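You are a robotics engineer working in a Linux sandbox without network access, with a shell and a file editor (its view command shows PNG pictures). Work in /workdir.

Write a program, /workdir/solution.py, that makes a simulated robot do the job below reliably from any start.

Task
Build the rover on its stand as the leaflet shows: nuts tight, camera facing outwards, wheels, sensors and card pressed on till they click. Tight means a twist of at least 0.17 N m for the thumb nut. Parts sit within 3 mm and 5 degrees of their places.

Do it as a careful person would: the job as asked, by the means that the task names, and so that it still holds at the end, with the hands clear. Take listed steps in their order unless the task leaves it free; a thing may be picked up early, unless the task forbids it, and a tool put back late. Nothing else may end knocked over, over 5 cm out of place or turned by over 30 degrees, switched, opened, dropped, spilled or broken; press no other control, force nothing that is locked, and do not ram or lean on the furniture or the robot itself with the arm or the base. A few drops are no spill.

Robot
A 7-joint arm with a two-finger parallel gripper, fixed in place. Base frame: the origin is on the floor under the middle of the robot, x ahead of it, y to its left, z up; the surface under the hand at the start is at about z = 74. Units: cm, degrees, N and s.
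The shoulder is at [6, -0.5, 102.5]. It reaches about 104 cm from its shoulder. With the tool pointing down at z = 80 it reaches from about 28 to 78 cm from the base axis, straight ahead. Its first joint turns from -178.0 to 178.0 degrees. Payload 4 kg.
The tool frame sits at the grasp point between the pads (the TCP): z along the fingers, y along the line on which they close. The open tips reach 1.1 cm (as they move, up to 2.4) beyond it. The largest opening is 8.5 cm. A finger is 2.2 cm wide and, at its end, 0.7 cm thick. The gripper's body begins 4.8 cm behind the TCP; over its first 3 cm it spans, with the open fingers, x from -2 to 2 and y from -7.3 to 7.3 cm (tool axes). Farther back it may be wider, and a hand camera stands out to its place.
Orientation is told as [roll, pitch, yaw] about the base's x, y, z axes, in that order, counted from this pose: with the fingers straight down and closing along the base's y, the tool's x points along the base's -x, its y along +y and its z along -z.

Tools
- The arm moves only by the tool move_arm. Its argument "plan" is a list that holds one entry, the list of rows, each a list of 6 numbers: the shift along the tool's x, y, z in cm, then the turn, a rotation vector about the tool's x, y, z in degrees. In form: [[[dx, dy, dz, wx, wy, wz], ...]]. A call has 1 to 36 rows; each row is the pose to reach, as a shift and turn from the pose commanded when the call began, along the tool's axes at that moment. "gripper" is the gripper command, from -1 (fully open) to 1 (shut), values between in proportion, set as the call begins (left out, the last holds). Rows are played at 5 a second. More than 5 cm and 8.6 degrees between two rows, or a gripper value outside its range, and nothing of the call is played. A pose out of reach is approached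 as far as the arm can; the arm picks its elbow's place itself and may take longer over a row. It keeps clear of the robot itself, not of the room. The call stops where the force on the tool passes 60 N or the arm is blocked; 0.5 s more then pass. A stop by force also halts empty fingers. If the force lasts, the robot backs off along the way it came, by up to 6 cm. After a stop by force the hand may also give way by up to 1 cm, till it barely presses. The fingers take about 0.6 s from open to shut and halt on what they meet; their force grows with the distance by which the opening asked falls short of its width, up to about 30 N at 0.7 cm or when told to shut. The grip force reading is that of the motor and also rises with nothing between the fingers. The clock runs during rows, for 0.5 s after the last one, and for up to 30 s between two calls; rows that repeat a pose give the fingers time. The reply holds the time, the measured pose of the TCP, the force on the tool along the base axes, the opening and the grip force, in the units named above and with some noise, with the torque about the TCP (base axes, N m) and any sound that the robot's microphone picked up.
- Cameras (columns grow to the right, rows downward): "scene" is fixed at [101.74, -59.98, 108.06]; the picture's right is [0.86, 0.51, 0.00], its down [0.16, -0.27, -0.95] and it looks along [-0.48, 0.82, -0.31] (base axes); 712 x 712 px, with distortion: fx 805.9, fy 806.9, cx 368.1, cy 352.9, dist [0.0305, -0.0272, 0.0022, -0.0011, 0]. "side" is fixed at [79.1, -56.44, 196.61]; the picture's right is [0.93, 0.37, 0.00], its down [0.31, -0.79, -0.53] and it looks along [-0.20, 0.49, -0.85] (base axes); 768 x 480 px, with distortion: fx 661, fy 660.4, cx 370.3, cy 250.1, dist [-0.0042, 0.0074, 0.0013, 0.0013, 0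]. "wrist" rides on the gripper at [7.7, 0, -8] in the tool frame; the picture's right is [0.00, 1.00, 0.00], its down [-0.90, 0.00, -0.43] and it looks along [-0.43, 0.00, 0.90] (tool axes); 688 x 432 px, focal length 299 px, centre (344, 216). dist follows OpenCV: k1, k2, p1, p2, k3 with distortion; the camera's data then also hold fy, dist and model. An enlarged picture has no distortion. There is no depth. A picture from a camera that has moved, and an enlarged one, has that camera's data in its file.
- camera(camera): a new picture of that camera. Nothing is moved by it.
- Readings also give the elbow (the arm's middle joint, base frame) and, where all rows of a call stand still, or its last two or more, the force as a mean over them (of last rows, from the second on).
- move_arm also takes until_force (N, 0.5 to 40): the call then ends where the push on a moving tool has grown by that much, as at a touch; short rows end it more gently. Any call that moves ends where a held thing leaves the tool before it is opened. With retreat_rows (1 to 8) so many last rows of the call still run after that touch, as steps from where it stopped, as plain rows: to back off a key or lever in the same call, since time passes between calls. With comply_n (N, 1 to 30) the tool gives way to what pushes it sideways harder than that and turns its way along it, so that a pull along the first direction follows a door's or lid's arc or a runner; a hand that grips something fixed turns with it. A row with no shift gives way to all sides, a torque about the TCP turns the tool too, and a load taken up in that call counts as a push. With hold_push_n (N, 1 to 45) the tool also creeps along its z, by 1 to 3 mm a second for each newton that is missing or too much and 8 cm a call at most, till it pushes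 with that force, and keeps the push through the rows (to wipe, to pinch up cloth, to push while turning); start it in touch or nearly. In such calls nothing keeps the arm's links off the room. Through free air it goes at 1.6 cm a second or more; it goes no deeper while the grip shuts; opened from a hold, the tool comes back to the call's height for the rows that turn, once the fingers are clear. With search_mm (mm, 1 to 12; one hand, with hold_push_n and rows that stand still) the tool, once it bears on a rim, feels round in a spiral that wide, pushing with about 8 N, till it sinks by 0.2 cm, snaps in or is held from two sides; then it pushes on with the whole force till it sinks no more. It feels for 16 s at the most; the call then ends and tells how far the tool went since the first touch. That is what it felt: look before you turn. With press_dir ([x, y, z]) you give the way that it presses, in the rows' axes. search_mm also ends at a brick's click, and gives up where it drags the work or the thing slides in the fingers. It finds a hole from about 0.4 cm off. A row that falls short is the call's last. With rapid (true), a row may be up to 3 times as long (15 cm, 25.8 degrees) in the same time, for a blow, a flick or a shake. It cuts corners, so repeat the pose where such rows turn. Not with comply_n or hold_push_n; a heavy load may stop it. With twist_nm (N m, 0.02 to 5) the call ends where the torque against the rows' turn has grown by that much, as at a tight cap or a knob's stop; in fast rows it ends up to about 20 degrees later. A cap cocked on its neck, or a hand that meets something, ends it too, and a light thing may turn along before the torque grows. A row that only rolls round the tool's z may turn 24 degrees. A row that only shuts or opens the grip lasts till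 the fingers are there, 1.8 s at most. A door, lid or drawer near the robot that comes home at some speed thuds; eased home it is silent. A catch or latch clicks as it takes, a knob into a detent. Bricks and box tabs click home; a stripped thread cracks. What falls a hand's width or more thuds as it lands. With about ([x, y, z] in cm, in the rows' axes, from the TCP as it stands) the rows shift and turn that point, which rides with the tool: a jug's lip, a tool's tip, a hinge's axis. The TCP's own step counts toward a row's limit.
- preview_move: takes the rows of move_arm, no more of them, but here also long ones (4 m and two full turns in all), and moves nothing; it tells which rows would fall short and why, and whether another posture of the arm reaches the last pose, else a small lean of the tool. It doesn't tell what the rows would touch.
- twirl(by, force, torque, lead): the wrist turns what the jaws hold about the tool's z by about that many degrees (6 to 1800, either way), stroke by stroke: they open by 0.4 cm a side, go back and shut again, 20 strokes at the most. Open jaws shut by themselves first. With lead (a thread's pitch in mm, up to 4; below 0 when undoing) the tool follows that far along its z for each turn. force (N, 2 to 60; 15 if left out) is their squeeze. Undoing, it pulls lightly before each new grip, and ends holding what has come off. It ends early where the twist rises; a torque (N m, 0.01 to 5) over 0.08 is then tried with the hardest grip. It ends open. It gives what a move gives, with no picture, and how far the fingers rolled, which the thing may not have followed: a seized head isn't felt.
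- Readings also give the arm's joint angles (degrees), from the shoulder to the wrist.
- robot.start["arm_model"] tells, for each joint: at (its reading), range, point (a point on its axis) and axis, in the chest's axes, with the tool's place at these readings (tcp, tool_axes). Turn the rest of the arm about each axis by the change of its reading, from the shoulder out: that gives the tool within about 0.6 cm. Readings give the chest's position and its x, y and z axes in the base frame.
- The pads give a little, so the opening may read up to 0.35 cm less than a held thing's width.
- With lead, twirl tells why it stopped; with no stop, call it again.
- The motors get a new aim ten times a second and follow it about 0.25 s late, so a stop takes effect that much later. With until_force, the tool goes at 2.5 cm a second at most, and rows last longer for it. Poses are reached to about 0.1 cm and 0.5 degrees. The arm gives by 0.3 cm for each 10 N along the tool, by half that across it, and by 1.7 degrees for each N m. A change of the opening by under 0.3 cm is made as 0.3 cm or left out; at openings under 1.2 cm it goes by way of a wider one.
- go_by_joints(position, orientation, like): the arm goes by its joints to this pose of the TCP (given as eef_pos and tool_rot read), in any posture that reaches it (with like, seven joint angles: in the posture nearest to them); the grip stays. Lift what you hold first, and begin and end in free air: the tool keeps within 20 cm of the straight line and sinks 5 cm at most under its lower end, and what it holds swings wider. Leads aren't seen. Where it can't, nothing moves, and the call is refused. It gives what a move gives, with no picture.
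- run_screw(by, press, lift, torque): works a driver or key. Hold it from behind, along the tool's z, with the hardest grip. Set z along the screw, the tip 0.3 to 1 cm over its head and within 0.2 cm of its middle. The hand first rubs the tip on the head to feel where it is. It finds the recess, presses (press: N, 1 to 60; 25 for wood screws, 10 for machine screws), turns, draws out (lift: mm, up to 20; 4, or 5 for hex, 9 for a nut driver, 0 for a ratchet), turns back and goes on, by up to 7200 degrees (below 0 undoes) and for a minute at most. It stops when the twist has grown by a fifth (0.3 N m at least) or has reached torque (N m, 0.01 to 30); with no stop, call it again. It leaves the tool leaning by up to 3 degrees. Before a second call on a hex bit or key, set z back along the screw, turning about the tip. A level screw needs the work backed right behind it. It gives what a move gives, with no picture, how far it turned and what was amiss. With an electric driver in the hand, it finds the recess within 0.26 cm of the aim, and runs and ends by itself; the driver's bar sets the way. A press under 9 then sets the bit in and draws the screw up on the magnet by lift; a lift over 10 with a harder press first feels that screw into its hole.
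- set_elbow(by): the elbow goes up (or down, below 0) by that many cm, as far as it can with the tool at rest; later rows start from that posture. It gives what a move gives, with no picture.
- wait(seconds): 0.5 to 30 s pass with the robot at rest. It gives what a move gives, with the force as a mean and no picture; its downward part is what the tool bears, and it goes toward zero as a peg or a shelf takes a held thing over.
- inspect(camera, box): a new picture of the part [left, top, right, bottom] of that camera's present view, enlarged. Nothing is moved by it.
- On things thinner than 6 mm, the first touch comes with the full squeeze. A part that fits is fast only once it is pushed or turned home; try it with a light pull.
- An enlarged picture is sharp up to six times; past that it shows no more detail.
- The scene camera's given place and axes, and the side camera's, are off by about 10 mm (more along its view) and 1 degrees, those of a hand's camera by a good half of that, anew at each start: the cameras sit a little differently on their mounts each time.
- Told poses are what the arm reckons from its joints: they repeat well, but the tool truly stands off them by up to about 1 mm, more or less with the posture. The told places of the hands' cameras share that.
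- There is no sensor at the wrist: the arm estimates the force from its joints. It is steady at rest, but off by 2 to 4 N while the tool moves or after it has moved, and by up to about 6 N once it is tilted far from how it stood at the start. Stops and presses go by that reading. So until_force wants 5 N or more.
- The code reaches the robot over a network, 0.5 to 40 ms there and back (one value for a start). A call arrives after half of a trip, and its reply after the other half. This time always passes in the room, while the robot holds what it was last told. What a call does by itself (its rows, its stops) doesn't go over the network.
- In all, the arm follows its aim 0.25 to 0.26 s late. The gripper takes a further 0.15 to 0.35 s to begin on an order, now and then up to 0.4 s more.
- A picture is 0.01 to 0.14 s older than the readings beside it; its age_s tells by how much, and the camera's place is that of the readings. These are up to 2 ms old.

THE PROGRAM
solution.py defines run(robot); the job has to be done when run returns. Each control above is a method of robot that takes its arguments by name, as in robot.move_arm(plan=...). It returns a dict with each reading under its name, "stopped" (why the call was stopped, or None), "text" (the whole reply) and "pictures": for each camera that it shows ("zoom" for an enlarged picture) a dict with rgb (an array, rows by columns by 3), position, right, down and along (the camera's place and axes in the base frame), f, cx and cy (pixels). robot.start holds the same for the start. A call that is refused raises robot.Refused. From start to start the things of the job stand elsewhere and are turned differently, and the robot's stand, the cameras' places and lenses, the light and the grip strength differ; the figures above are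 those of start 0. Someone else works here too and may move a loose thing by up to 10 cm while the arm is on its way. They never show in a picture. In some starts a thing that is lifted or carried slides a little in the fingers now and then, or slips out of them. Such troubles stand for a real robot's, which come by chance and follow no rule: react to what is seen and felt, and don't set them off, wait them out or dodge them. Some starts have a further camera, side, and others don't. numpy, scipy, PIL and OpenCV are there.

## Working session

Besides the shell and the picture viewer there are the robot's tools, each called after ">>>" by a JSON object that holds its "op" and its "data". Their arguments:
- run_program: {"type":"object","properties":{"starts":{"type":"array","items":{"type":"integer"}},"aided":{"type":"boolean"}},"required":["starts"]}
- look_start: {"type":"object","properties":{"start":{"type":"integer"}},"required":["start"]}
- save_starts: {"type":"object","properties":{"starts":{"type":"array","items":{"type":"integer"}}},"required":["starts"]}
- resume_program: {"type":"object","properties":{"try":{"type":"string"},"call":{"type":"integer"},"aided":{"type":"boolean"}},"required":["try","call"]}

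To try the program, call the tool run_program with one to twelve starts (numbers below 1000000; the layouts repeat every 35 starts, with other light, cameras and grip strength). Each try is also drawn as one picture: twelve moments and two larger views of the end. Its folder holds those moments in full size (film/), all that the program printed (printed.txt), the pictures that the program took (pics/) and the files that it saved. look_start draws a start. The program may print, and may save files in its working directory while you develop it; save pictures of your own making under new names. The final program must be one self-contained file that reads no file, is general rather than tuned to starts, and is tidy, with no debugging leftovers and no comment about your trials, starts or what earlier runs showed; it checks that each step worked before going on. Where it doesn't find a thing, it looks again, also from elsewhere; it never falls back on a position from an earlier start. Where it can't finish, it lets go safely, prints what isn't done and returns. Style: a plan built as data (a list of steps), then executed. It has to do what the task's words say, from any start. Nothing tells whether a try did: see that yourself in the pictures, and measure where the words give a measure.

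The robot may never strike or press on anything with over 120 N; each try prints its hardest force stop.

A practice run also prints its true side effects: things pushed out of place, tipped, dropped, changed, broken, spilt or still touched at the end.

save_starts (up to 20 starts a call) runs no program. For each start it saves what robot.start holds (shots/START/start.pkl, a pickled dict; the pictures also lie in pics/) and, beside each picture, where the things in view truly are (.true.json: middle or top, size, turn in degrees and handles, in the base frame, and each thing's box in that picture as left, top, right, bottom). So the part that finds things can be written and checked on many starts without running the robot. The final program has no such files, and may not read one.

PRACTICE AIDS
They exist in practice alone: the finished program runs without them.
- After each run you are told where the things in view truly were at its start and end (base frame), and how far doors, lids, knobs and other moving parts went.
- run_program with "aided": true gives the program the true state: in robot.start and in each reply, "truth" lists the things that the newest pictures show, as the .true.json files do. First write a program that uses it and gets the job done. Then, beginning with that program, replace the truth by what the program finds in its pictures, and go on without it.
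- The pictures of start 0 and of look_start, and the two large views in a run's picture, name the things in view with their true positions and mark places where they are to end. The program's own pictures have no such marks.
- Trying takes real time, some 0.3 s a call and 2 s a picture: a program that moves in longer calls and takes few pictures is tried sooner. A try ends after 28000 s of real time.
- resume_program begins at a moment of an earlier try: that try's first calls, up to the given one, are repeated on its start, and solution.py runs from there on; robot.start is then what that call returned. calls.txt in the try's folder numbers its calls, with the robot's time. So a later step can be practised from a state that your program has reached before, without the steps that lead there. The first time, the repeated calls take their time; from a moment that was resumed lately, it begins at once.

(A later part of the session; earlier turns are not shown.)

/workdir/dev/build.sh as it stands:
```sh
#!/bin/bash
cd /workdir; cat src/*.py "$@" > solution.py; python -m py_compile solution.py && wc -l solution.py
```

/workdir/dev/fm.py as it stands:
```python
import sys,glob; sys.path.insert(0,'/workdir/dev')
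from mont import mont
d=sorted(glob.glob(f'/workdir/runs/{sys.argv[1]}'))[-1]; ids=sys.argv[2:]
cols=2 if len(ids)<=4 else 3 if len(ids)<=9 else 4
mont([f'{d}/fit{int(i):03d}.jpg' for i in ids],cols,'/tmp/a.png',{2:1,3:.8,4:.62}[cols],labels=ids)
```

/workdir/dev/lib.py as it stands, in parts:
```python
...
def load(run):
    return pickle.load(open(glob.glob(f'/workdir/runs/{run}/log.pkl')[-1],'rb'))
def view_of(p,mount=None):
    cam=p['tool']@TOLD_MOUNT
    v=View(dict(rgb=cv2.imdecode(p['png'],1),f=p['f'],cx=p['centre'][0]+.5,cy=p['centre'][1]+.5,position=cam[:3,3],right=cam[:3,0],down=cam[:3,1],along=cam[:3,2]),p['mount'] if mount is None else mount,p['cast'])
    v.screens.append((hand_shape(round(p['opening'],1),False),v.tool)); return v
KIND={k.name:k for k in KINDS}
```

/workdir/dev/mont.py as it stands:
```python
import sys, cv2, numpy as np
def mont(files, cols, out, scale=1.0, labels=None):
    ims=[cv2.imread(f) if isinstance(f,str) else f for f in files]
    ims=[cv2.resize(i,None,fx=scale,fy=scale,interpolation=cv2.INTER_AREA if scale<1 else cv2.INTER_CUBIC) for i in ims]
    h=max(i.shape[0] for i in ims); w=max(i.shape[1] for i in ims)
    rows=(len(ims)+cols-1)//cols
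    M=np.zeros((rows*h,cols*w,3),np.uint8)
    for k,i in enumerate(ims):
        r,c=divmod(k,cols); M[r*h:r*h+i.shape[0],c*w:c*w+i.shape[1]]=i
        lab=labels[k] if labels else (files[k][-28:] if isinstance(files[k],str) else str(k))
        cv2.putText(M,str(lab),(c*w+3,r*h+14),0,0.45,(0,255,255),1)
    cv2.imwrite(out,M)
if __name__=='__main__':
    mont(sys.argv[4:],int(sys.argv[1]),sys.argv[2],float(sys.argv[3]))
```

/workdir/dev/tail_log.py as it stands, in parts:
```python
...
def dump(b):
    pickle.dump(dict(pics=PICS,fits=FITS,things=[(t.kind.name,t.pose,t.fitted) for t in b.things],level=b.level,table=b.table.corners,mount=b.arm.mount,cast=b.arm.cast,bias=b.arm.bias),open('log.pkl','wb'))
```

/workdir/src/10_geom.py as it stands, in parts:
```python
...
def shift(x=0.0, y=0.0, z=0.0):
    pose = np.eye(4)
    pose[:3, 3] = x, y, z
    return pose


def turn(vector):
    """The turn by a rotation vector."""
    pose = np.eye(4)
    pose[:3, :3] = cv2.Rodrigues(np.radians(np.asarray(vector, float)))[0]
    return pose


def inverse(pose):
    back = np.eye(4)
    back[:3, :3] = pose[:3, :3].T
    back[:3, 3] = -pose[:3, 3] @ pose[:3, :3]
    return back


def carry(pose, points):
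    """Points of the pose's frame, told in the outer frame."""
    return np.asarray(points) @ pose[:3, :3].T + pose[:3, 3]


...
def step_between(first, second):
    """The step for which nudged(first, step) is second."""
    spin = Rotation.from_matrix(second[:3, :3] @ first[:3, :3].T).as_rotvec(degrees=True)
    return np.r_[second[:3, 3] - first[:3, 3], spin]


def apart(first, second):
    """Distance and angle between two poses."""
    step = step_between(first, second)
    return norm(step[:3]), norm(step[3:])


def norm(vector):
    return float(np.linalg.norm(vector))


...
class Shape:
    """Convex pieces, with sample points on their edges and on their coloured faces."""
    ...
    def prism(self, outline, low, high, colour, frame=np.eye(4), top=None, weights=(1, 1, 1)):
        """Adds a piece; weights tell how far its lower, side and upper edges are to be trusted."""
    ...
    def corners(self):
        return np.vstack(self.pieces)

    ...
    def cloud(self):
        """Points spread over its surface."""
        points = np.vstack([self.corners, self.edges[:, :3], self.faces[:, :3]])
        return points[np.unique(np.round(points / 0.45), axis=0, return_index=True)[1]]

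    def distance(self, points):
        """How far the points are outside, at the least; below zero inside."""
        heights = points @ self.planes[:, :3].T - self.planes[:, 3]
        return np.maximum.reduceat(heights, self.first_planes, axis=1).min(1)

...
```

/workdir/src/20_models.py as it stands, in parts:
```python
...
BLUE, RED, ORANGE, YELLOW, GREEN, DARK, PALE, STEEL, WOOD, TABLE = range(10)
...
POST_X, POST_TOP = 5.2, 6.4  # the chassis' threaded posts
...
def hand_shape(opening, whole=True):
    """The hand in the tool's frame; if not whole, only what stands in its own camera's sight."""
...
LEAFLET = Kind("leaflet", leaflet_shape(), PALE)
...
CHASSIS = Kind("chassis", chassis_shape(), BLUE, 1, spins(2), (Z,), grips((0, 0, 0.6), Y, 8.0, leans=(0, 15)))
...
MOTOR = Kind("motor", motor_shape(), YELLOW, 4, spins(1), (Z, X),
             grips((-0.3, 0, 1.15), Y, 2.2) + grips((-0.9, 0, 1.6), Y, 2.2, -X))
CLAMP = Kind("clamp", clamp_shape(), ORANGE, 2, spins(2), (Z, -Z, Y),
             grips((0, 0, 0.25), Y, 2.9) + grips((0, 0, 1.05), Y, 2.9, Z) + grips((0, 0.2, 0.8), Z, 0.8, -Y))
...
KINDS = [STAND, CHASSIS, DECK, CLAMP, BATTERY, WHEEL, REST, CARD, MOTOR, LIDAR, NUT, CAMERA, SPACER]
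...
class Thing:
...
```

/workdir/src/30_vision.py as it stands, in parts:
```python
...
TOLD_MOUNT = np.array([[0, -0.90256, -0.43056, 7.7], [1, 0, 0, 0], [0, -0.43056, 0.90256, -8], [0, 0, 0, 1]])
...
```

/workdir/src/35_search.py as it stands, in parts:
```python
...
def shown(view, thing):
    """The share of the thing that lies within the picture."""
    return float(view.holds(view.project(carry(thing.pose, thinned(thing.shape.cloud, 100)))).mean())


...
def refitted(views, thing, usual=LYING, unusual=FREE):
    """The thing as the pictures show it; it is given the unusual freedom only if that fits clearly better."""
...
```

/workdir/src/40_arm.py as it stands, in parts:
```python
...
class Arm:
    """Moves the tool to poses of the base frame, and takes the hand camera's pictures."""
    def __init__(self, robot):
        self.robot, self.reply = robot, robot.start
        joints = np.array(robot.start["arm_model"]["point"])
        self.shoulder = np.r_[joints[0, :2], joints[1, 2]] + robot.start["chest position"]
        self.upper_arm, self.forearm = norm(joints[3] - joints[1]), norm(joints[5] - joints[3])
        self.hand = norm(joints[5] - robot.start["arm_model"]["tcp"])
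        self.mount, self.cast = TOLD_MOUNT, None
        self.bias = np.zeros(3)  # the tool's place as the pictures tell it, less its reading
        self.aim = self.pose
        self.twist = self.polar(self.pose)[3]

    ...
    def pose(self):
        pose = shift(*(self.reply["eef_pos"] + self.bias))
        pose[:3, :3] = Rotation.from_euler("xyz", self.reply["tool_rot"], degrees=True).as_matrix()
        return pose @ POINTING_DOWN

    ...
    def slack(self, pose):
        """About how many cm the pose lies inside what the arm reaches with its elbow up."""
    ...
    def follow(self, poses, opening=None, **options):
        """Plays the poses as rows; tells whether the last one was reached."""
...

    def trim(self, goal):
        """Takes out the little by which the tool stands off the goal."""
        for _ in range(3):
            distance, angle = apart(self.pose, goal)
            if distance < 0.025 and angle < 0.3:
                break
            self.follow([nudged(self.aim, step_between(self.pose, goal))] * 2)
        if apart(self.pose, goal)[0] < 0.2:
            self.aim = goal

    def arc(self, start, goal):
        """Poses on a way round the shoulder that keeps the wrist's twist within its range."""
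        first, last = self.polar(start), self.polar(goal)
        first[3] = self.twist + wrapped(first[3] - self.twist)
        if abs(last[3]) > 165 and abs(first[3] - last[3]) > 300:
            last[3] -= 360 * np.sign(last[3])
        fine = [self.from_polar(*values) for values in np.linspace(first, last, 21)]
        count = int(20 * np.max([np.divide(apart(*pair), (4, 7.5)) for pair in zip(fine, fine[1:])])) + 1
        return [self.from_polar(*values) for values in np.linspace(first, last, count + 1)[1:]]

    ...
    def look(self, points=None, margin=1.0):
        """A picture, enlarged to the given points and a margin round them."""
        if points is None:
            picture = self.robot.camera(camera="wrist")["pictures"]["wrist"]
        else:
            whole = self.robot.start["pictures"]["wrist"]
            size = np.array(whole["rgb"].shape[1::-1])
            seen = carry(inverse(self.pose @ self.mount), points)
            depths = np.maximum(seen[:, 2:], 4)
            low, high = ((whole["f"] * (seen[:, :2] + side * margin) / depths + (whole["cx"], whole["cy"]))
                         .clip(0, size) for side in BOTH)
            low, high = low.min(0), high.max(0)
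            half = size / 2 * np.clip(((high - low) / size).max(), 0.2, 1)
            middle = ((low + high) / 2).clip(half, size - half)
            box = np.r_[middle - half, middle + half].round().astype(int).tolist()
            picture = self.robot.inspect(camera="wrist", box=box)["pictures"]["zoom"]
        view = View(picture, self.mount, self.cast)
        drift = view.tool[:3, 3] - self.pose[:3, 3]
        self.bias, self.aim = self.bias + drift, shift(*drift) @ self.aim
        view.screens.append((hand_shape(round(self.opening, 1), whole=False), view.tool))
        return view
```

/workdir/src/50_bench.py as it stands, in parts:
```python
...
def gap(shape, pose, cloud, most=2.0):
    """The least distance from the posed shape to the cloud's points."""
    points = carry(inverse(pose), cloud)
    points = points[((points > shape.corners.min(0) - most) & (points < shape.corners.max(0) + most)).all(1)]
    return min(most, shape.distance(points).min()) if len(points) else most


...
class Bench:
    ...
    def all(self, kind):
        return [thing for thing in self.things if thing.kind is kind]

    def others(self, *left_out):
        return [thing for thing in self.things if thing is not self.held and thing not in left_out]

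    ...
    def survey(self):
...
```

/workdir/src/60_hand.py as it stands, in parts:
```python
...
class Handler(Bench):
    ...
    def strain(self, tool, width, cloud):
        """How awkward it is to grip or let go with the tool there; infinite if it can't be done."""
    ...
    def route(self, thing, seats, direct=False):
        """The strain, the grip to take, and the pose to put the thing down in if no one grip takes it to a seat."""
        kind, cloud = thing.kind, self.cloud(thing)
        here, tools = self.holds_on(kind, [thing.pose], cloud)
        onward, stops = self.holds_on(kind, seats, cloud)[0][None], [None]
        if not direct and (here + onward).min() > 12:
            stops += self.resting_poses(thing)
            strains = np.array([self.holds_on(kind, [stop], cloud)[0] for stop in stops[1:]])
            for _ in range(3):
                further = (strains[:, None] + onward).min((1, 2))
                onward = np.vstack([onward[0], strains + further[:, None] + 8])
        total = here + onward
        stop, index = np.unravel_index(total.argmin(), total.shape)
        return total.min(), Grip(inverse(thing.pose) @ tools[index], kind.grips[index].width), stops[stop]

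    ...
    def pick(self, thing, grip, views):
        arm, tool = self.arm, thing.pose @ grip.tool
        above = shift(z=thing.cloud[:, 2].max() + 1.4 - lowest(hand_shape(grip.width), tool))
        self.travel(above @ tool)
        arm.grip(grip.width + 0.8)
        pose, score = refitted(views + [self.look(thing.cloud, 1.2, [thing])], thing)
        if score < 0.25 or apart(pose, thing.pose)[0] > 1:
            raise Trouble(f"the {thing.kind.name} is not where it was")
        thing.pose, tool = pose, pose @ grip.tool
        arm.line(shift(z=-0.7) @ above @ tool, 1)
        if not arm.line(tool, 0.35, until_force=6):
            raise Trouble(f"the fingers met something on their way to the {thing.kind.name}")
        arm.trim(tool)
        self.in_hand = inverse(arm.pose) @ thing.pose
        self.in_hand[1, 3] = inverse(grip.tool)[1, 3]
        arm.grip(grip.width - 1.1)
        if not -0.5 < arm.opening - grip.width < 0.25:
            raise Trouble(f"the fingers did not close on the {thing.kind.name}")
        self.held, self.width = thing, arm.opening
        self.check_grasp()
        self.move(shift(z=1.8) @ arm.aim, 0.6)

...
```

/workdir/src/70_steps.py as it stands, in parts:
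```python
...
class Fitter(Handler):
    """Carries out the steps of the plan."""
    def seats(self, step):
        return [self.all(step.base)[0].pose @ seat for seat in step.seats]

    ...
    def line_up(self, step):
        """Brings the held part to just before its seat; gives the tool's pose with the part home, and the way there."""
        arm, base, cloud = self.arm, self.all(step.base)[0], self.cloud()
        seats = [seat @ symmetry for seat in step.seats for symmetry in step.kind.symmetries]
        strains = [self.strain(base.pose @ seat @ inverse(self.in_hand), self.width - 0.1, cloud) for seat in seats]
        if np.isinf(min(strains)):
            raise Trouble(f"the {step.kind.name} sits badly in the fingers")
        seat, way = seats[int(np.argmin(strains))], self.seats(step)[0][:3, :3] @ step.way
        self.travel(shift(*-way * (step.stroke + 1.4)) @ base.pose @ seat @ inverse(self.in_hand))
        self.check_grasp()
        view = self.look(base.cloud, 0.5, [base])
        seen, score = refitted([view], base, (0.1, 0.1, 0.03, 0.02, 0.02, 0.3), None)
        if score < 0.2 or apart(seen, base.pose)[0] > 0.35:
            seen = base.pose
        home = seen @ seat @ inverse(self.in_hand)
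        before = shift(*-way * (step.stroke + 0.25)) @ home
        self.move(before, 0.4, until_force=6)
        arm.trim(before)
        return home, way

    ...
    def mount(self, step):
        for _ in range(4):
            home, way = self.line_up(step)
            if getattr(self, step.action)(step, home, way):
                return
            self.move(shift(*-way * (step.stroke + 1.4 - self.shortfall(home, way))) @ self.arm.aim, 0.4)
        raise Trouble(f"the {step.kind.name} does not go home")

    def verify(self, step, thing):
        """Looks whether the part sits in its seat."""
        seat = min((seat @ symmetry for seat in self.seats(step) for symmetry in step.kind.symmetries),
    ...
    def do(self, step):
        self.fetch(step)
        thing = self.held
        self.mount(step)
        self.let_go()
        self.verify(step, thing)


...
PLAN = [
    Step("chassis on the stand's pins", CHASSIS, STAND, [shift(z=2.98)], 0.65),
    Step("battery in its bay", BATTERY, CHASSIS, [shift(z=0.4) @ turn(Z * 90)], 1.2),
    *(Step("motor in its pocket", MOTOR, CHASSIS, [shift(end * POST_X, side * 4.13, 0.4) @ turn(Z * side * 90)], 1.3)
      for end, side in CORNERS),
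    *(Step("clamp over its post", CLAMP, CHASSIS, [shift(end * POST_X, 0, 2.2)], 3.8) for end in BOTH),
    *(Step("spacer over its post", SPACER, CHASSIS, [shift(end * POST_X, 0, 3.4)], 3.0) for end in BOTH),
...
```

View /tmp/a.png

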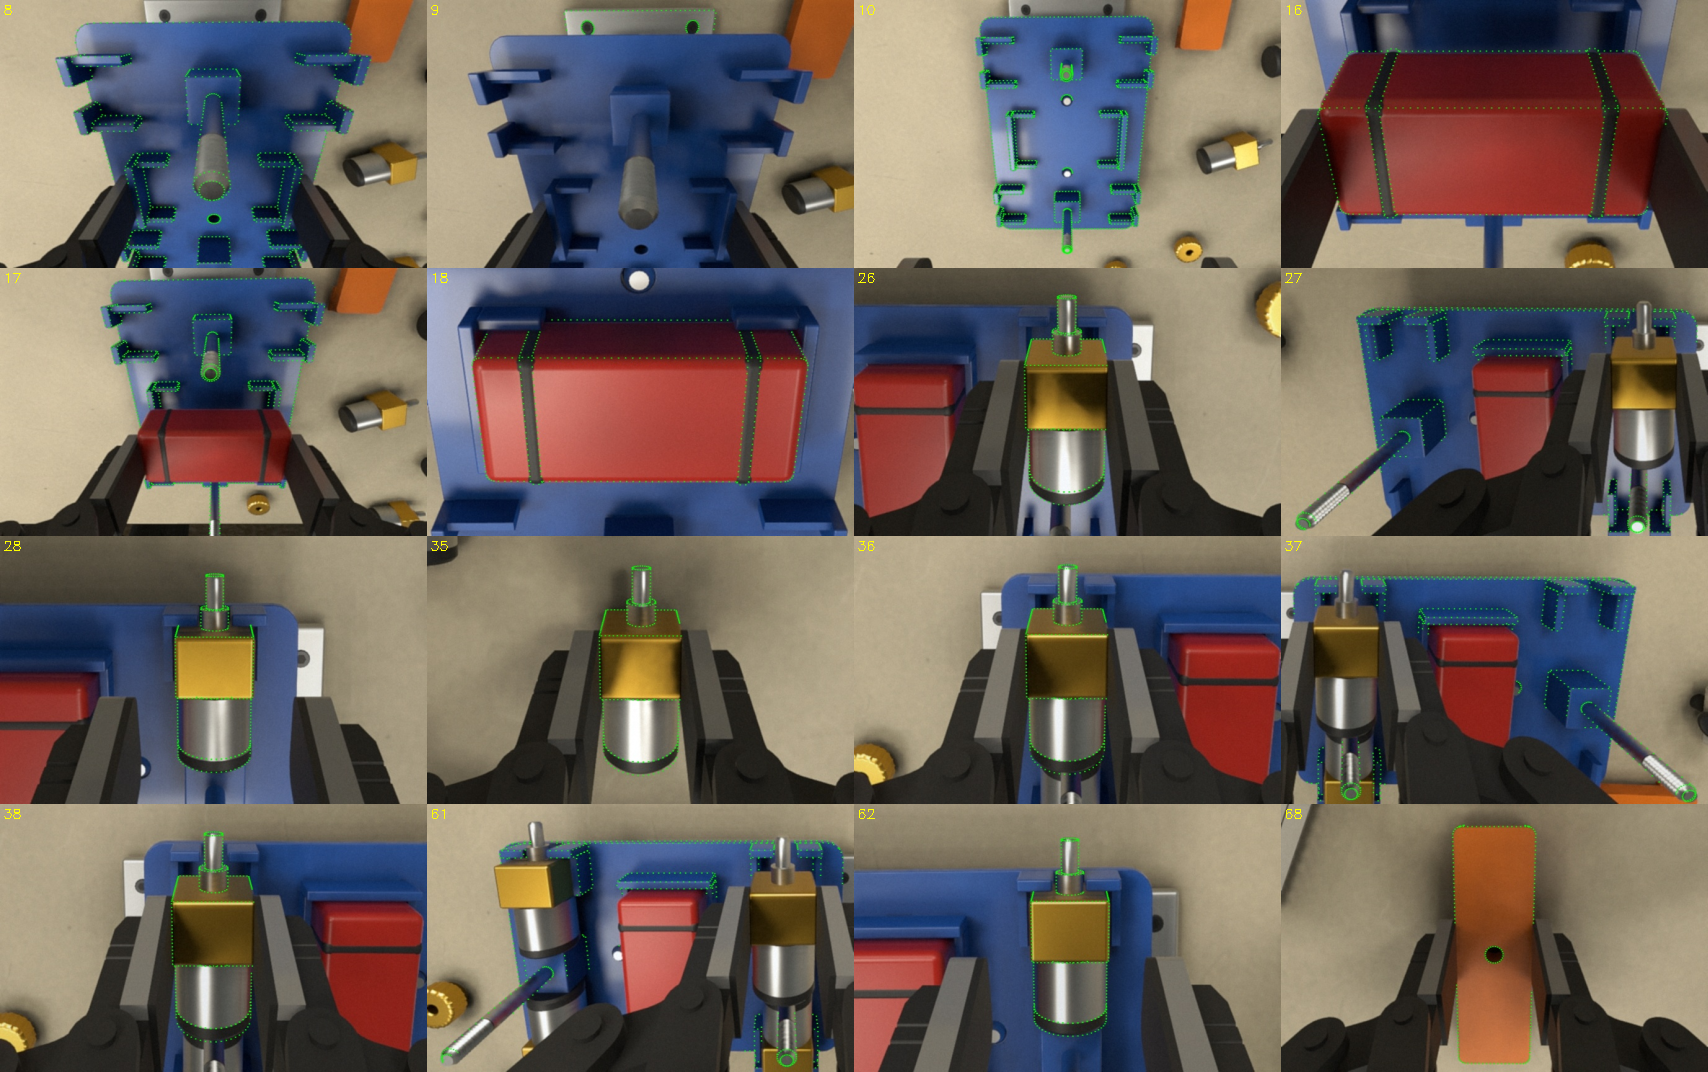

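```bash
cd /workdir/dev && cat >> lib.py <<'E'
class FakeRobot:
    start=pickle.load(open('/workdir/shots/0/start.pkl','rb'))
def bench_of(L,things=None):
    b=Fitter(Arm(FakeRobot)); b.level=L['level']; b.table=Shape(500).prism(L['table'][:4,:2],-500,500,TABLE); b.arm.mount=L['mount']; b.arm.cast=L['cast']
    KIND['leaflet']=LEAFLET
    b.things=[Thing(KIND[t[0]],*t[1:]) for t in (things or L['things'])]; return b
E
cat > d5.py <<'E'
from lib import *
L=load('009_start38'); b=bench_of(L); f=L['fits'][-1]
b.held=min(b.all(CLAMP),key=lambda t:-t.pose[2,3]); st=PLAN[6]
for ih in (f['before'],f['after']):
  for s in CLAMP.symmetries:
    tool=b.seats(st)[0]@s@inverse(ih); h=hand_shape(3.6)
    print(b.arm.slack(tool),[(t.kind.name,round(gap(h,tool,t.cloud),2)) for t in b.others() if gap(h,tool,t.cloud)<1], b.strain(tool,2.8,b.cloud()))
    c=carry(inverse(tool),b.cloud()); print(c[h.distance(c).argmin()])
E
python d5.py; tail -4 ../runs/009_start38/moves.txt | cut -c1-200
```

```text
12.915599301722688 [('chassis', np.float64(0.86)), ('motor', np.float64(-0.03)), ('motor', np.float64(0.02))] inf
[-0.723  2.165  2.274]
17.018243195363894 [('chassis', np.float64(0.86)), ('motor', np.float64(0.06)), ('motor', np.float64(0.01))] inf
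[-0.59   2.487  2.308]
13.024657764265958 [('chassis', np.float64(0.81)), ('motor', np.float64(-0.17)), ('motor', np.float64(-0.12))] inf
[-0.667  2.187  2.136]
17.020745733953625 [('chassis', np.float64(0.81)), ('motor', np.float64(-0.08)), ('motor', np.float64(-0.13))] inf
[-0.531  2.105  2.172]
307.0 trim move_arm {'plan': 2} err [-0.06  0.   -0.02 -0.07  0.12 -0.14] F [0.2, 2.2, 0.0] w 3.76 0.1 j [57, 69, 10, 40, 5, 66, -73] {}
307.9 trim move_arm {'plan': 2} err [-0.03 -0.02 -0.09  0.15  0.16  0.07] F [-1.1, 3.2, 0.3] w 3.76 0.0 j [57, 70, 10, 40, 5, 66, -73] {}
309.4 grip move_arm {'plan': 3, 'gripper': 0.58} err [ 0.07 -0.01 -0.1  -0.03 -0.1   0.16] F [-0.9, 1.5, 0.1] w 2.9 39.5 j [57, 70, 10, 40, 5, 66, -73] {}
310.7 pick move_arm {'plan': 3} err [ 0.    0.   -0.02 -0.03 -0.1   0.16] F [0.0, 2.6, -2.1] w 2.87 39.9 j [57, 68, 10, 39, 5, 68, -72] {}
```

```bash
cd /workdir && python - <<'E'
s=open('src/70_steps.py').read()
s=s.replace("[shift(end * POST_X, 0, 2.2)], 3.8)","[shift(end * POST_X, 0, 2.2) @ turn(Z * 90)], 3.8)")
open('src/70_steps.py','w').write(s)
s=open('src/40_arm.py').read()
i=s.index('        for _ in range(3):\n            distance, angle = apart(self.pose, goal)'); j=s.index('    def arc(')
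s=s[:i]+'''        for _ in range(4):
            error = goal[:3, 3] - self.pose[:3, 3]
            if norm(error - way * (way @ error)) < within:
                break
            self.follow([shift(*0.6 * error) @ self.aim] * 2)
        if apart(self.pose, goal)[0] < 0.2:
            self.aim = goal

'''+s[j:]
s=s.replace('def trim(self, goal):\n        """Takes out the little by which the tool stands off the goal."""','def trim(self, goal, within, way=np.zeros(3)):\n        """Takes out the little by which the tool stands off the goal; along the way it doesn\'t matter."""')
s=s.replace('''            whole = self.robot.start["pictures"]["wrist"]
''','''            whole = self.whole_picture
''').replace("        self.mount, self.cast = TOLD_MOUNT, None\n","        self.whole_picture = robot.start[\"pictures\"][\"wrist\"]\n        self.mount, self.cast = TOLD_MOUNT, None\n")
open('src/40_arm.py','w').write(s)
s=open('src/60_hand.py').read()
s=s.replace("arm.trim(tool)","arm.trim(tool, 0.1)")
open('src/60_hand.py','w').write(s)
s=open('src/70_steps.py').read()
s=s.replace("arm.trim(before)","arm.trim(before, 0.04, way)")
open('src/70_steps.py','w').write(s)
E
cat >> dev/tail_log.py <<'E'
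STATES={}
def save_state(b,name):
    a=b.arm
    STATES[name]=dict(clock=a.reply['clock'],arm={k:copy.deepcopy(v) for k,v in vars(a).items() if k not in('robot','reply','whole_picture')},pic={k:a.whole_picture[k] for k in('f','cx','cy')},size=a.whole_picture['rgb'].shape,
        things=[(t.kind.name,t.pose.copy(),t.fitted) for t in b.things],held=b.things.index(b.held) if b.held else None,table=b.table.corners[:4,:2],
        bench={k:copy.deepcopy(v) for k,v in vars(b).items() if k not in('arm','things','held','table')})
    pickle.dump(STATES,open('states.pkl','wb'))
def load_state(robot,S):
    a=Arm.__new__(Arm); vars(a).update(S['arm']); a.robot,a.reply=robot,robot.start; a.whole_picture=dict(S['pic'],rgb=np.zeros(S['size'],np.uint8))
    b=Fitter(a); vars(b).update(S['bench']); K={k.name:k for k in KINDS+[LEAFLET]}
    b.things=[Thing(K[n],p,f) for n,p,f in S['things']]; b.held=None if S['held'] is None else b.things[S['held']]; b.table=Shape(500).prism(S['table'],-500,500,TABLE)
    return b
E
cat > dev/tail_a.py <<'E'
def run(robot):
    global BENCH
    arm=Arm(robot); b=BENCH=Fitter(arm); t=time.time()
    try:
        b.survey()
        print(step_between(TOLD_MOUNT,arm.mount),round(b.level,3),' '.join(f'{t.kind.name[:3]}{t.score:.2f}' for t in b.things))
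        for i,step in enumerate(PLAN):
            print(step.title,arm.reply['clock']); b.do(step); save_state(b,i+1)
    except Exception: print(traceback.format_exc())
    dump(b)
E
cat > dev/state.py <<'E'
# usage: state.py RUN NAME  -> writes /tmp/state_tail.py and tells the call number
import sys,pickle,base64,glob
d=sorted(glob.glob(f'/workdir/runs/{sys.argv[1]}'))[-1]; S=pickle.load(open(d+'/states.pkl','rb')); k=sys.argv[2]; S=S[int(k) if k.isdigit() else k]
open('/tmp/state_tail.py','w').write('import base64\nSTATE=pickle.loads(base64.b64decode(%r))\n'%base64.b64encode(pickle.dumps(S)))
print(S['clock']); print(''.join(l[:90].rstrip()+'\n' for l in open(d+'/calls.txt') if f"{S['clock']:.1f}" in l[:30]))
E
bash dev/build.sh dev/tail_log.py dev/tail_a.py; tail -4 runs/009_start38/calls.txt | cut -c1-200
```

```text
1400 solution.py
228 307.9 s move_arm
229 309.4 s move_arm
230 309.4 s inspect
231 310.7 s move_arm
```

>>> {"op": "run_program", "data": {"starts": [38]}}

```text
start 38: the program ran to its end; ended at 435 s after 321 calls; force stops 0; side effects: none; picture: runs/010_start38/film.png
truly, at the start (base frame, cm): rover chassis middle [43.6, 39.2, 77.2], turned 16.0 degrees; gear motor middle [61.8, 18.6, 75.1], turned -26.0 degrees; gear motor middle [56.7, 3.2, 75.1], turned -34.0 degrees; gear motor middle [69.6, 21.4, 75.1], turned -29.0 degrees; gear motor middle [63.9, 6.4, 75.1], turned -53.0 degrees; battery pack middle [25.9, 65.0, 75.1], turned -142.0 degrees; motor clamp middle [54.1, 54.0, 74.6], turned 163.0 degrees; deck spacer middle [83.0, 6.6, 74.9], turned 60.0 degrees; motor clamp middle [67.7, 30.3, 74.6], turned -137.0 degrees; deck spacer middle [83.9, -12.4, 74.9], turned 132.0 degrees; rover deck middle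 [36.6, 59.8, 74.8], turned -39.0 degrees; rover wheel middle [78.7, -0.6, 74.9], turned 172.0 degrees; rover wheel middle [73.4, 11.2, 74.9], turned -126.0 degrees; rover wheel middle [90.3, 5.7, 74.9], turned 129.0 degrees; rover wheel middle [82.4, 29.3, 74.9], turned -130.0 degrees; thumb nut middle [53.2, 13.1, 74.6], turned -172.0 degrees
truly, at the end (base frame, cm): rover chassis middle [53.6, 29.6, 80.2], turned -45.0 degrees; gear motor middle [59.9, 30.6, 78.5], turned -50.0 degrees; gear motor middle [52.6, 23.2, 78.5], turned -51.0 degrees; gear motor middle [47.3, 28.6, 78.5], turned 141.0 degrees; gear motor middle [54.6, 36.0, 78.5], turned 140.0 degrees; battery pack middle [53.7, 29.6, 78.5], turned 135.0 degrees; motor clamp middle [57.3, 33.3, 79.8], turned 135.0 degrees; deck spacer middle [57.3, 33.2, 81.3], turned 105.0 degrees; motor clamp middle [50.0, 25.9, 79.8], turned 135.0 degrees; deck spacer middle [49.9, 25.9, 81.3], turned -136.0 degrees; rover deck middle [54.6, 30.6, 83.0], turned -45.0 degrees; rover wheel middle [78.7, -0.6, 74.9], turned 172.0 degrees; rover wheel middle [73.4, 11.2, 74.9], turned -126.0 degrees; rover wheel middle [90.3, 5.7, 74.9], turned 129.0 degrees; rover wheel middle [82.4, 29.3, 74.9], turned -130.0 degrees; thumb nut middle [53.2, 13.1, 74.6], turned -172.0 degrees
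  0.211] [-0.5, 1.0, 3.2] None
  [72] verify clamp p70 0.75 [ 0.04 -0.    0.    0.    0.    0.12]
   verify [ 0.044 -0.004  0.     0.     0.     0.121] 0.75
clamp over its post 310.5
  [76] fetch clamp p72 0.80 [-0.04 -0.   -0.    0.   -0.    0.03]
  [77] pick clamp p73 0.79 [-0.  0.  0.  0.  0. -0.]
  [78] check_grasp clamp p74 0.76 [ 0.01  0.01 -0.08  0.01  0.33  0.01]
  [79] check_grasp clamp p75 0.65 [ 0.03  0.01  0.   -0.   -0.02  0.1 ]
  [80] line_up chassis p76 0.57 [-0.   -0.03  0.01  0.    0.    0.06]
   lay clamp over its post [ 0.016  0.019  0.096 -0.365  0.116 -0.126] [0.2, 1.8, 4.3] None
  [81] verify clamp p77 0.73 [ 0.03  0.04  0.    0.    0.   -0.11]
   verify [ 0.03   0.041  0.     0.     0.    -0.107] 0.73
spacer over its post 342.1
  [85] fetch spacer p79 0.72 [-0.01  0.    0.   -0.   -0.   -0.  ]
  [86] pick spacer p80 0.70 [-0.01  0.    0.   -0.   -0.   -0.  ]
  [87] check_grasp spacer p81 0.66 [-0.03  0.02 -0.   -0.08  0.02 -0.02]
  [88] check_grasp spacer p82 0.63 [-0.    0.   -0.   -0.01  0.01 -0.  ]
  [89] line_up chassis p83 0.47 [ 0.02  0.03  0.   -0.   -0.    0.01]
   lay spacer over its post [ 0.032 -0.014 -0.046 -0.006  0.14   0.023] [-0.4, 2.3, 3.0] None
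  [90] verify spacer p84 0.76 [-0.01  0.08  0.26  0.    0.1  -0.  ]
   verify [-0.011  0.085  0.257  0.001  0.102 -0.   ] 0.76
spacer over its post 374.9
  [95] fetch spacer p86 0.73 [-0.   -0.01  0.   -0.   -0.   -0.  ]
  [96] pick spacer p87 0.65 [ 0.02 -0.08  0.22 -5.66 -1.3  -0.01]
  [97] check_grasp spacer p88 0.57 [-0.02 -0.01  0.15  2.18  4.47  1.25]
  [98] check_grasp spacer p89 0.62 [ 0.   -0.   -0.    0.18  0.02  0.09]
  [99] line_up chassis p90 0.50 [ 0.01 -0.01  0.01  0.    0.    0.02]
   lay spacer over its post [ 0.059  0.04   0.091 -0.083  0.162 -0.015] [-0.9, 0.8, 4.9] None
  [100] verify spacer p91 0.20 [-0.01  0.25 -0.   -0.01  0.02 -0.  ]
   verify [-0.012  0.251 -0.    -0.009  0.019 -0.   ] 0.2
deck over the posts 408.3
  [102] fetch deck p93 0.63 [ 0.01  0.    0.   -0.    0.    0.04]
  [103] pick deck p94 0.64 [ 0.02 -0.    0.   -0.    0.    0.05]
  [104] check_grasp deck p95 0.62 [ 0.01  0.01 -0.    0.01 -0.04 -0.18]
  [105] check_grasp deck p96 0.59 [-0.    0.   -0.    0.01 -0.01 -0.02]
  [106] line_up chassis p97 0.00 [0. 0. 0. 0. 0. 0.]
   lay deck over the posts [ 0.031  0.006  0.017 -0.348  0.288  0.269] [0.1, 0.9, 2.8] None
  [107] verify deck p98 0.58 [ 0.03 -0.03  0.   -0.    0.    0.2 ]
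   verify [ 0.037 -0.038  0.001 -0.     0.001  0.201] 0.58
```

```bash
cd /workdir/runs/010_start38; grep -E 'lay|verify m|verify cl' printed.txt | cut -c1-120; python /workdir/dev/fm.py 010_start38 61 71 72 80 81 89 90 96 97 100 105 107
```

```text
   lay chassis on the stand's pins [-0.025 -0.009  0.005  0.074  0.194  0.108] [-1.3, 0.5, 1.4] None
   lay battery in its bay [ 0.048  0.025  0.129  0.12  -0.284  0.117] [-2.3, -0.1, 3.9] None
   lay motor in its pocket [ 0.037 -0.012  0.006 -0.029  0.25  -0.042] [-0.9, 1.2, 1.0] None
  [28] verify motor p42 0.53 [ 0.05  0.01  0.   -0.    0.   -0.18]
   lay motor in its pocket [ 0.015  0.008  0.081 -0.238  0.274  0.122] [-1.0, -0.8, 2.2] None
  [42] verify motor p49 0.54 [ 0.15 -0.03  0.   -0.    0.   -0.35]
   lay motor in its pocket [ 0.051  0.019  0.046 -0.065  0.171  0.054] [-0.4, 0.8, 2.2] None
  [52] verify motor p56 0.53 [-0.04  0.01  0.   -0.    0.    0.38]
   lay motor in its pocket [0.057 0.06  0.037 0.024 0.312 0.017] [-1.0, 0.9, 2.2] None
  [61] verify motor p63 0.56 [ 0.08  0.02  0.   -0.   -0.   -0.18]
   lay clamp over its post [ 0.006 -0.037 -0.021 -0.098  0.096  0.211] [-0.5, 1.0, 3.2] None
  [72] verify clamp p70 0.75 [ 0.04 -0.    0.    0.    0.    0.12]
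   lay clamp over its post [ 0.016  0.019  0.096 -0.365  0.116 -0.126] [0.2, 1.8, 4.3] None
  [81] verify clamp p77 0.73 [ 0.03  0.04  0.    0.    0.   -0.11]
   lay spacer over its post [ 0.032 -0.014 -0.046 -0.006  0.14   0.023] [-0.4, 2.3, 3.0] None
   lay spacer over its post [ 0.059  0.04   0.091 -0.083  0.162 -0.015] [-0.9, 0.8, 4.9] None
   lay deck over the posts [ 0.031  0.006  0.017 -0.348  0.288  0.269] [0.1, 0.9, 2.8] None
```

View /tmp/a.png

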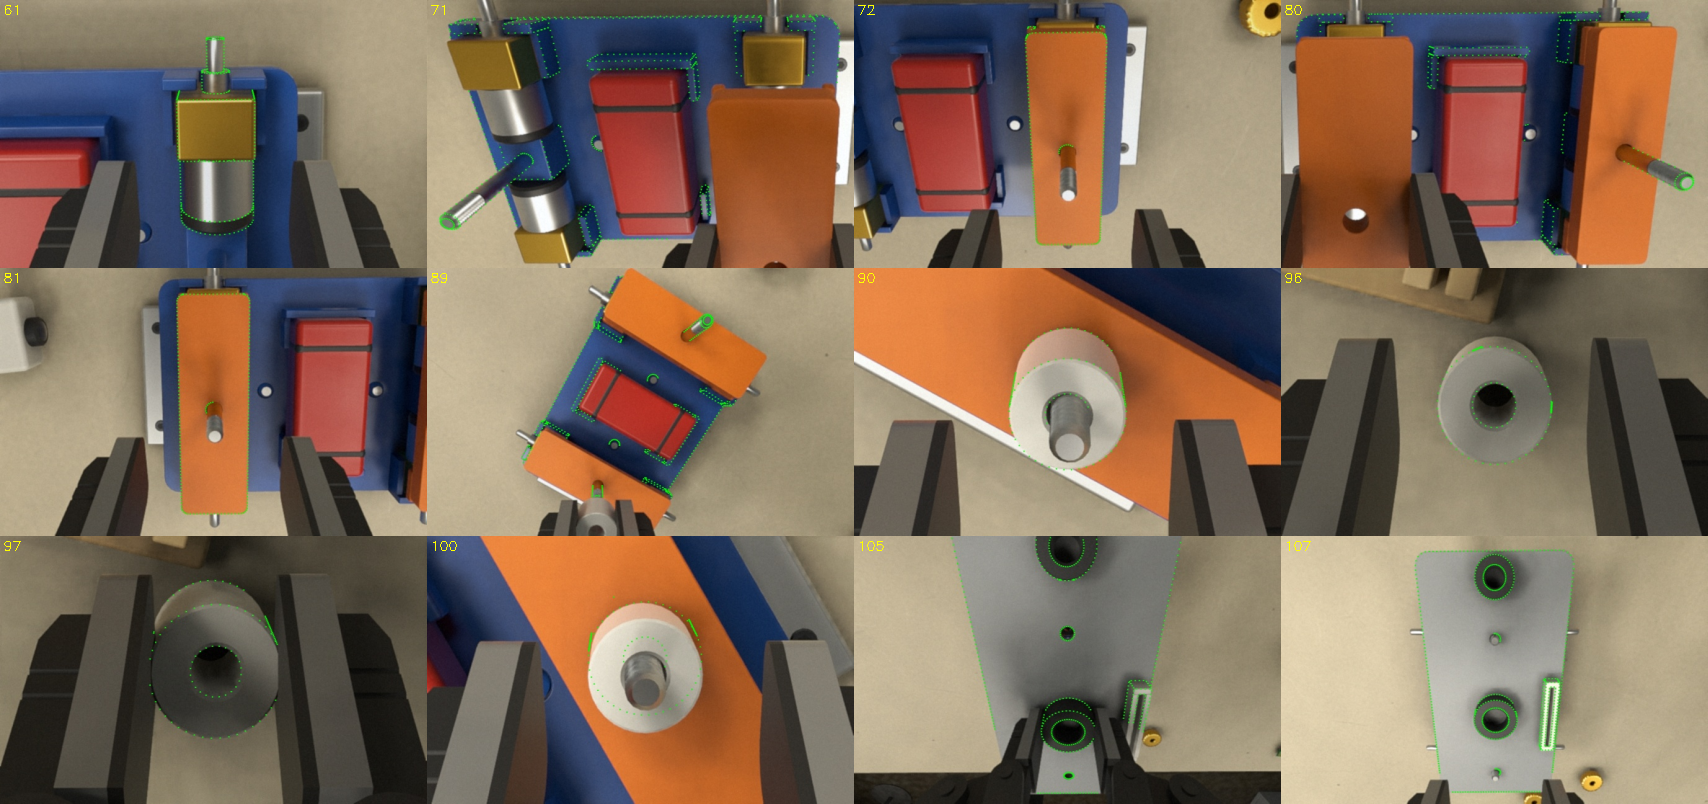

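```bash
cd /workdir/dev && cat > d6.py <<'E'
from lib import *
L=load(sys.argv[1]); b=bench_of(L); ch=b.all(CHASSIS)[0]
for f in L['fits']:
    if f['who'] in('line_up',) or (f['who']=='review' and f is [g for g in L['fits'] if g['pics']==f['pics']][0]):
        v=view_of(L['pics'][f['pics'][-1]]); out=[]
        ths=[Thing(KIND[n],p) for n,p in f['things']]
        for st in PLAN[2:6]:
            seat=ch.pose@st.seats[0]; m=[t for t in ths if t.kind is MOTOR and apart(t.pose,seat)[0]<.4]
            if not m or shown(v,m[0])<.8: out.append('   -    '); continue
            v.screens=v.screens[:1]+[(t.shape,t.pose) for t in ths+[ch] if t is not m[0] and shown(v,t)]
            r=[refitted([v],Thing(MOTOR,seat@turn(Z*a)),unusual=None) for a in(-4,0,4)]; p,s=max(r,key=lambda x:x[1])
            out.append(f'{step_between(seat,p)[5]:4.1f}({s:.1f})')
        print(f['who'],L['pics'][f['pics'][-1]]['clock'],*out)
E
python d6.py 010_start38; cd /workdir/runs/010_start38; ls film; python - <<'E'
import cv2
a=cv2.imread('fit071.jpg'); b=cv2.imread('fit080.jpg')
import numpy as np
cv2.imwrite('/tmp/a.png',np.hstack([cv2.resize(a[:,:344],None,fx=2,fy=2,interpolation=2),cv2.resize(b[:,344:],None,fx=2,fy=2,interpolation=2)]))
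E
```

```text
review 99.0    -        -        -        -    
line_up 115.9    -        -        -        -    
review 132.8    -        -        -        -    
line_up 147.6    -        -        -        -    
review 161.0    -        -        -        -    
line_up 174.2    -        -        -        -    
review 187.7  1.1(0.3)    -        -        -    
line_up 205.3 -1.0(0.5)    -        -        -    
review 219.5 -0.8(0.3) -0.3(0.5)    -        -    
line_up 232.4 -0.2(0.4) -0.8(0.4)    -        -    
review 244.5  0.8(0.4)    -        -        -    
line_up 263.1  0.3(0.2)  0.3(0.4)  1.3(0.5)    -    
review 281.1  1.9(0.3) -0.4(0.3)  0.5(0.4)  0.6(0.3)
line_up 296.1 -0.6(0.5) -4.0(0.0)  0.3(0.4) -0.1(0.4)
review 315.9    -        -     -0.7(0.4) -4.0(0.0)
line_up 330.1 -0.2(0.3)  0.6(0.1)  0.4(0.4) -4.0(0.0)
review 349.6    -        -        -        -    
line_up 363.0 -1.1(0.3)  0.6(0.3)  2.7(0.1)  0.4(0.3)
review 380.4    -        -        -        -    
line_up 397.1 -4.0(0.0)  0.7(0.2) -4.0(0.0)  0.0(0.2)
review 413.2 -4.0(0.0) -4.0(0.0)    -      1.3(0.3)
line_up 426.5 -4.0(0.0) -4.0(0.0) -4.0(0.0) -4.0(0.0)
00_0s.png
01_21s.png
02_50s.png
03_95s.png
04_116s.png
05_148s.png
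06_174s.png
07_218s.png
08_259s.png
09_306s.png
10_379s.png
11_435s.png
```

View /tmp/a.png

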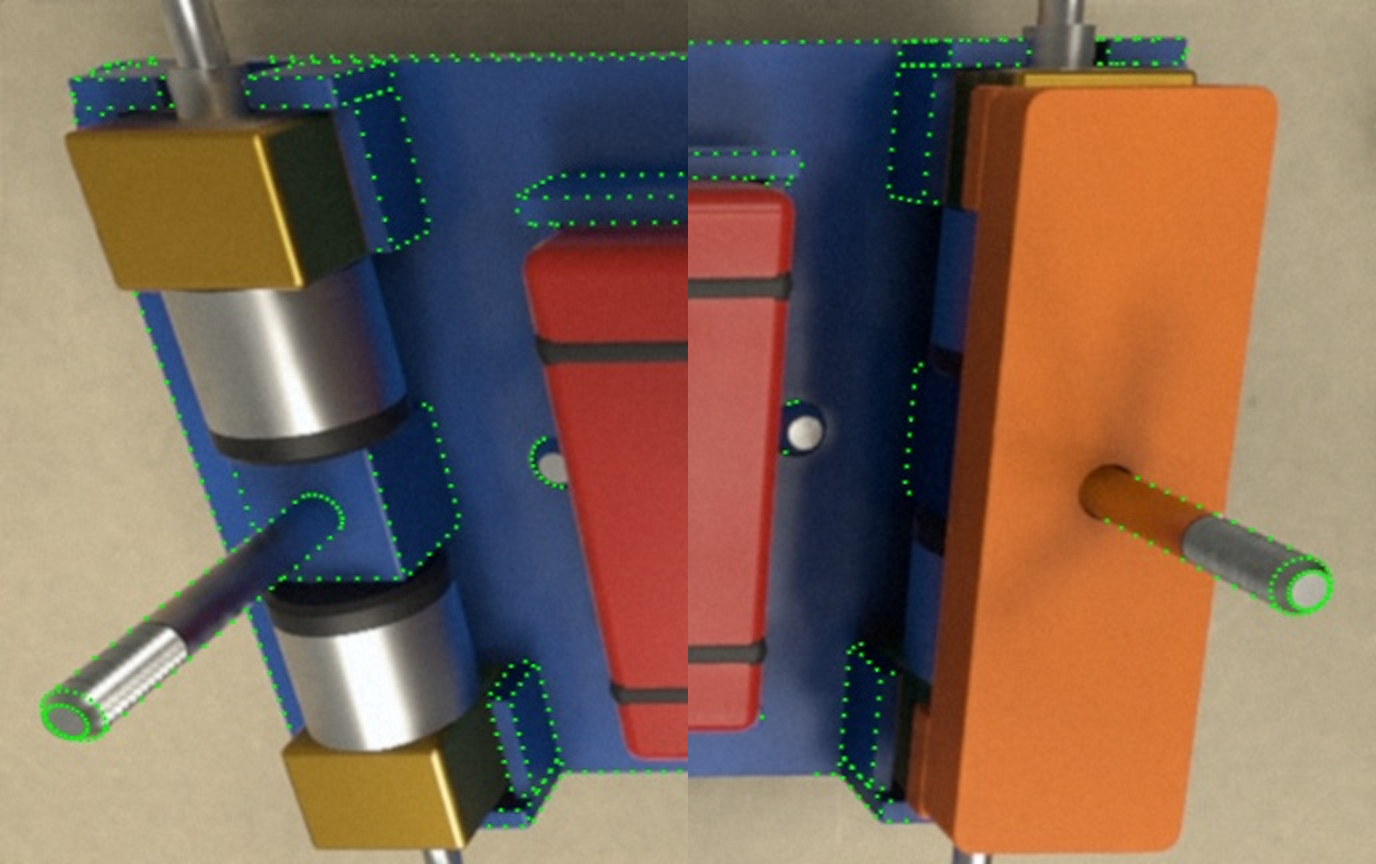

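```bash
cd /workdir/runs/010_start38; tail -26 moves.txt | cut -c1-150 | sed 's/move_arm //; s/  */ /g; s/ j \[.*//'; cd /workdir/dev; cat > pm.py <<'E'
from lib import *
L=load(sys.argv[1]); ids=[int(i) for i in sys.argv[2:]]
cols=2 if len(ids)<=4 else 3 if len(ids)<=9 else 4
mont([cv2.imdecode(L['pics'][i]['png'],1)[...,::-1] for i in ids],cols,'/tmp/a.png',{2:1.25,3:.8,4:.62}[cols],labels=[f"{i} t={L['pics'][i]['clock']}" for i in ids])
E
python pm.py 010_start38 83 90 97 98
```

```text
393.1 travel {'plan': 1} err [-0.01 -0.02 0.02 -0.04 0.16 0.09] F [0.5, 2.1, 0.2] w 1.82 39.5
396.0 travel {'plan': 12} err [ 0. -0.01 0.06 -0.04 -0.04 0. ] F [-0.3, 0.1, 0.0] w 1.82 40.0
397.1 travel {'plan': 3} err [ 0.01 -0.07 0.01 -0.04 -0.04 0. ] F [-0.4, 1.1, 0.6] w 1.82 40.2
398.5 line_up {'plan': 3, 'until_force': 6} err [-0.03 -0.09 -0.01 -0.11 0.25 -0.07] F [-1.6, 2.3, 1.0] w 1.82 39.6
399.4 trim {'plan': 2} err [-0.05 -0.02 0.04 -0.08 0.16 -0.01] F [1.6, 1.6, 0.0] w 1.82 39.7
400.4 trim {'plan': 2} err [-0.05 0.01 0.08 -0.08 0.16 -0.01] F [1.0, 1.8, 0.2] w 1.82 40.3
404.3 lay {'plan': 17, 'until_force': 7} err [ 0.06 0.04 0.19 -0.08 0.16 -0.01] F [-0.9, 0.8, 4.9] w 1.82 39.5
405.9 grip {'plan': 3, 'gripper': 0.36} err [ 0. -0.01 -0.15 0.03 -0.09 -0.04] F [0.1, 2.5, 1.3] w 2.67 0.0
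407.4 let_go {'plan': 5} err [ 0.03 -0.04 -0.1 0.03 -0.09 -0.04] F [-0.2, 1.9, 1.0] w 2.67 0.1
408.3 verify {'plan': 2} err [ 0. -0.07 -0.14 0.03 -0.09 -0.04] F [-0.3, 2.9, -0.1] w 2.67 0.1
411.2 travel {'plan': 10} err [-0.11 -0.12 -0.14 0.44 -0.45 -0.05] F [-0.1, 1.5, 1.1] w 2.67 0.0
413.2 grip {'plan': 3, 'gripper': -1.0} err [ 0.04 0.04 -0.04 -0.4 0.32 0. ] F [-0.7, 1.8, 0.8] w 8.51 0.1
415.0 travel {'plan': 5} err [-0.05 -0.05 -0.09 -0.44 0.1 0.14] F [0.3, 0.3, -0.9] w 8.51 0.1
417.0 grip {'plan': 3, 'gripper': 0.12} err [-0.04 -0.05 -0.06 -0.44 0.1 0.14] F [0.5, 0.2, -0.7] w 3.76 0.1
417.9 pick {'plan': 1} err [-0.04 -0.04 -0.07 -0.43 0.09 0.1 ] F [1.0, -0.1, 0.3] w 3.76 0.1
419.6 pick {'plan': 6, 'until_force': 6} err [-0.04 -0.05 -0.06 -0.43 0.09 0.1 ] F [1.3, 3.1, -0.5] w 3.76 0.1
421.2 grip {'plan': 3, 'gripper': 0.56} err [-0.04 -0.05 -0.04 -0.43 0.09 0.1 ] F [0.2, 2.4, -0.7] w 3.0 40.4
422.4 pick {'plan': 3} err [-0.05 -0.04 -0.05 -0.51 0.16 0.1 ] F [0.7, 1.1, -1.4] w 3.0 39.8
425.2 travel {'plan': 11} err [ 0.08 0.01 0.06 -0.48 0.41 0.25] F [1.1, 1.2, -0.5] w 3.0 39.7
426.5 travel {'plan': 4} err [ 0.05 0.02 0.01 -0.48 0.41 0.25] F [-0.3, 0.9, -0.9] w 3.0 39.7
427.9 line_up {'plan': 3, 'until_force': 6} err [ 0.09 0.08 0.03 -0.42 0.36 0.27] F [-0.1, 0.8, 1.4] w 3.0 39.9
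428.8 trim {'plan': 2} err [ 0.05 0.08 0.06 -0.49 0.43 0.27] F [-0.7, 0.5, 1.5] w 3.0 40.1
431.0 lay {'plan': 8, 'until_force': 7} err [ 0.03 0.01 0.12 -0.35 0.29 0.27] F [0.1, 0.9, 2.8] w 3.0 40.2
432.5 grip {'plan': 3, 'gripper': 0.08} err [ 0.03 -0.01 0.03 -0.35 0.29 0.27] F [-0.4, 1.0, 1.0] w 3.93 0.0
434.0 let_go {'plan': 5} err [ 0. 0.01 0.06 -0.28 0.22 0.27] F [0.9, 2.1, -0.7] w 3.93 0.1
435.4 verify {'plan': 4} err [ 0.07 0.03 0.08 -0.35 0.29 0.27] F [-1.2, 2.1, 0.2] w 3.93 0.0
```

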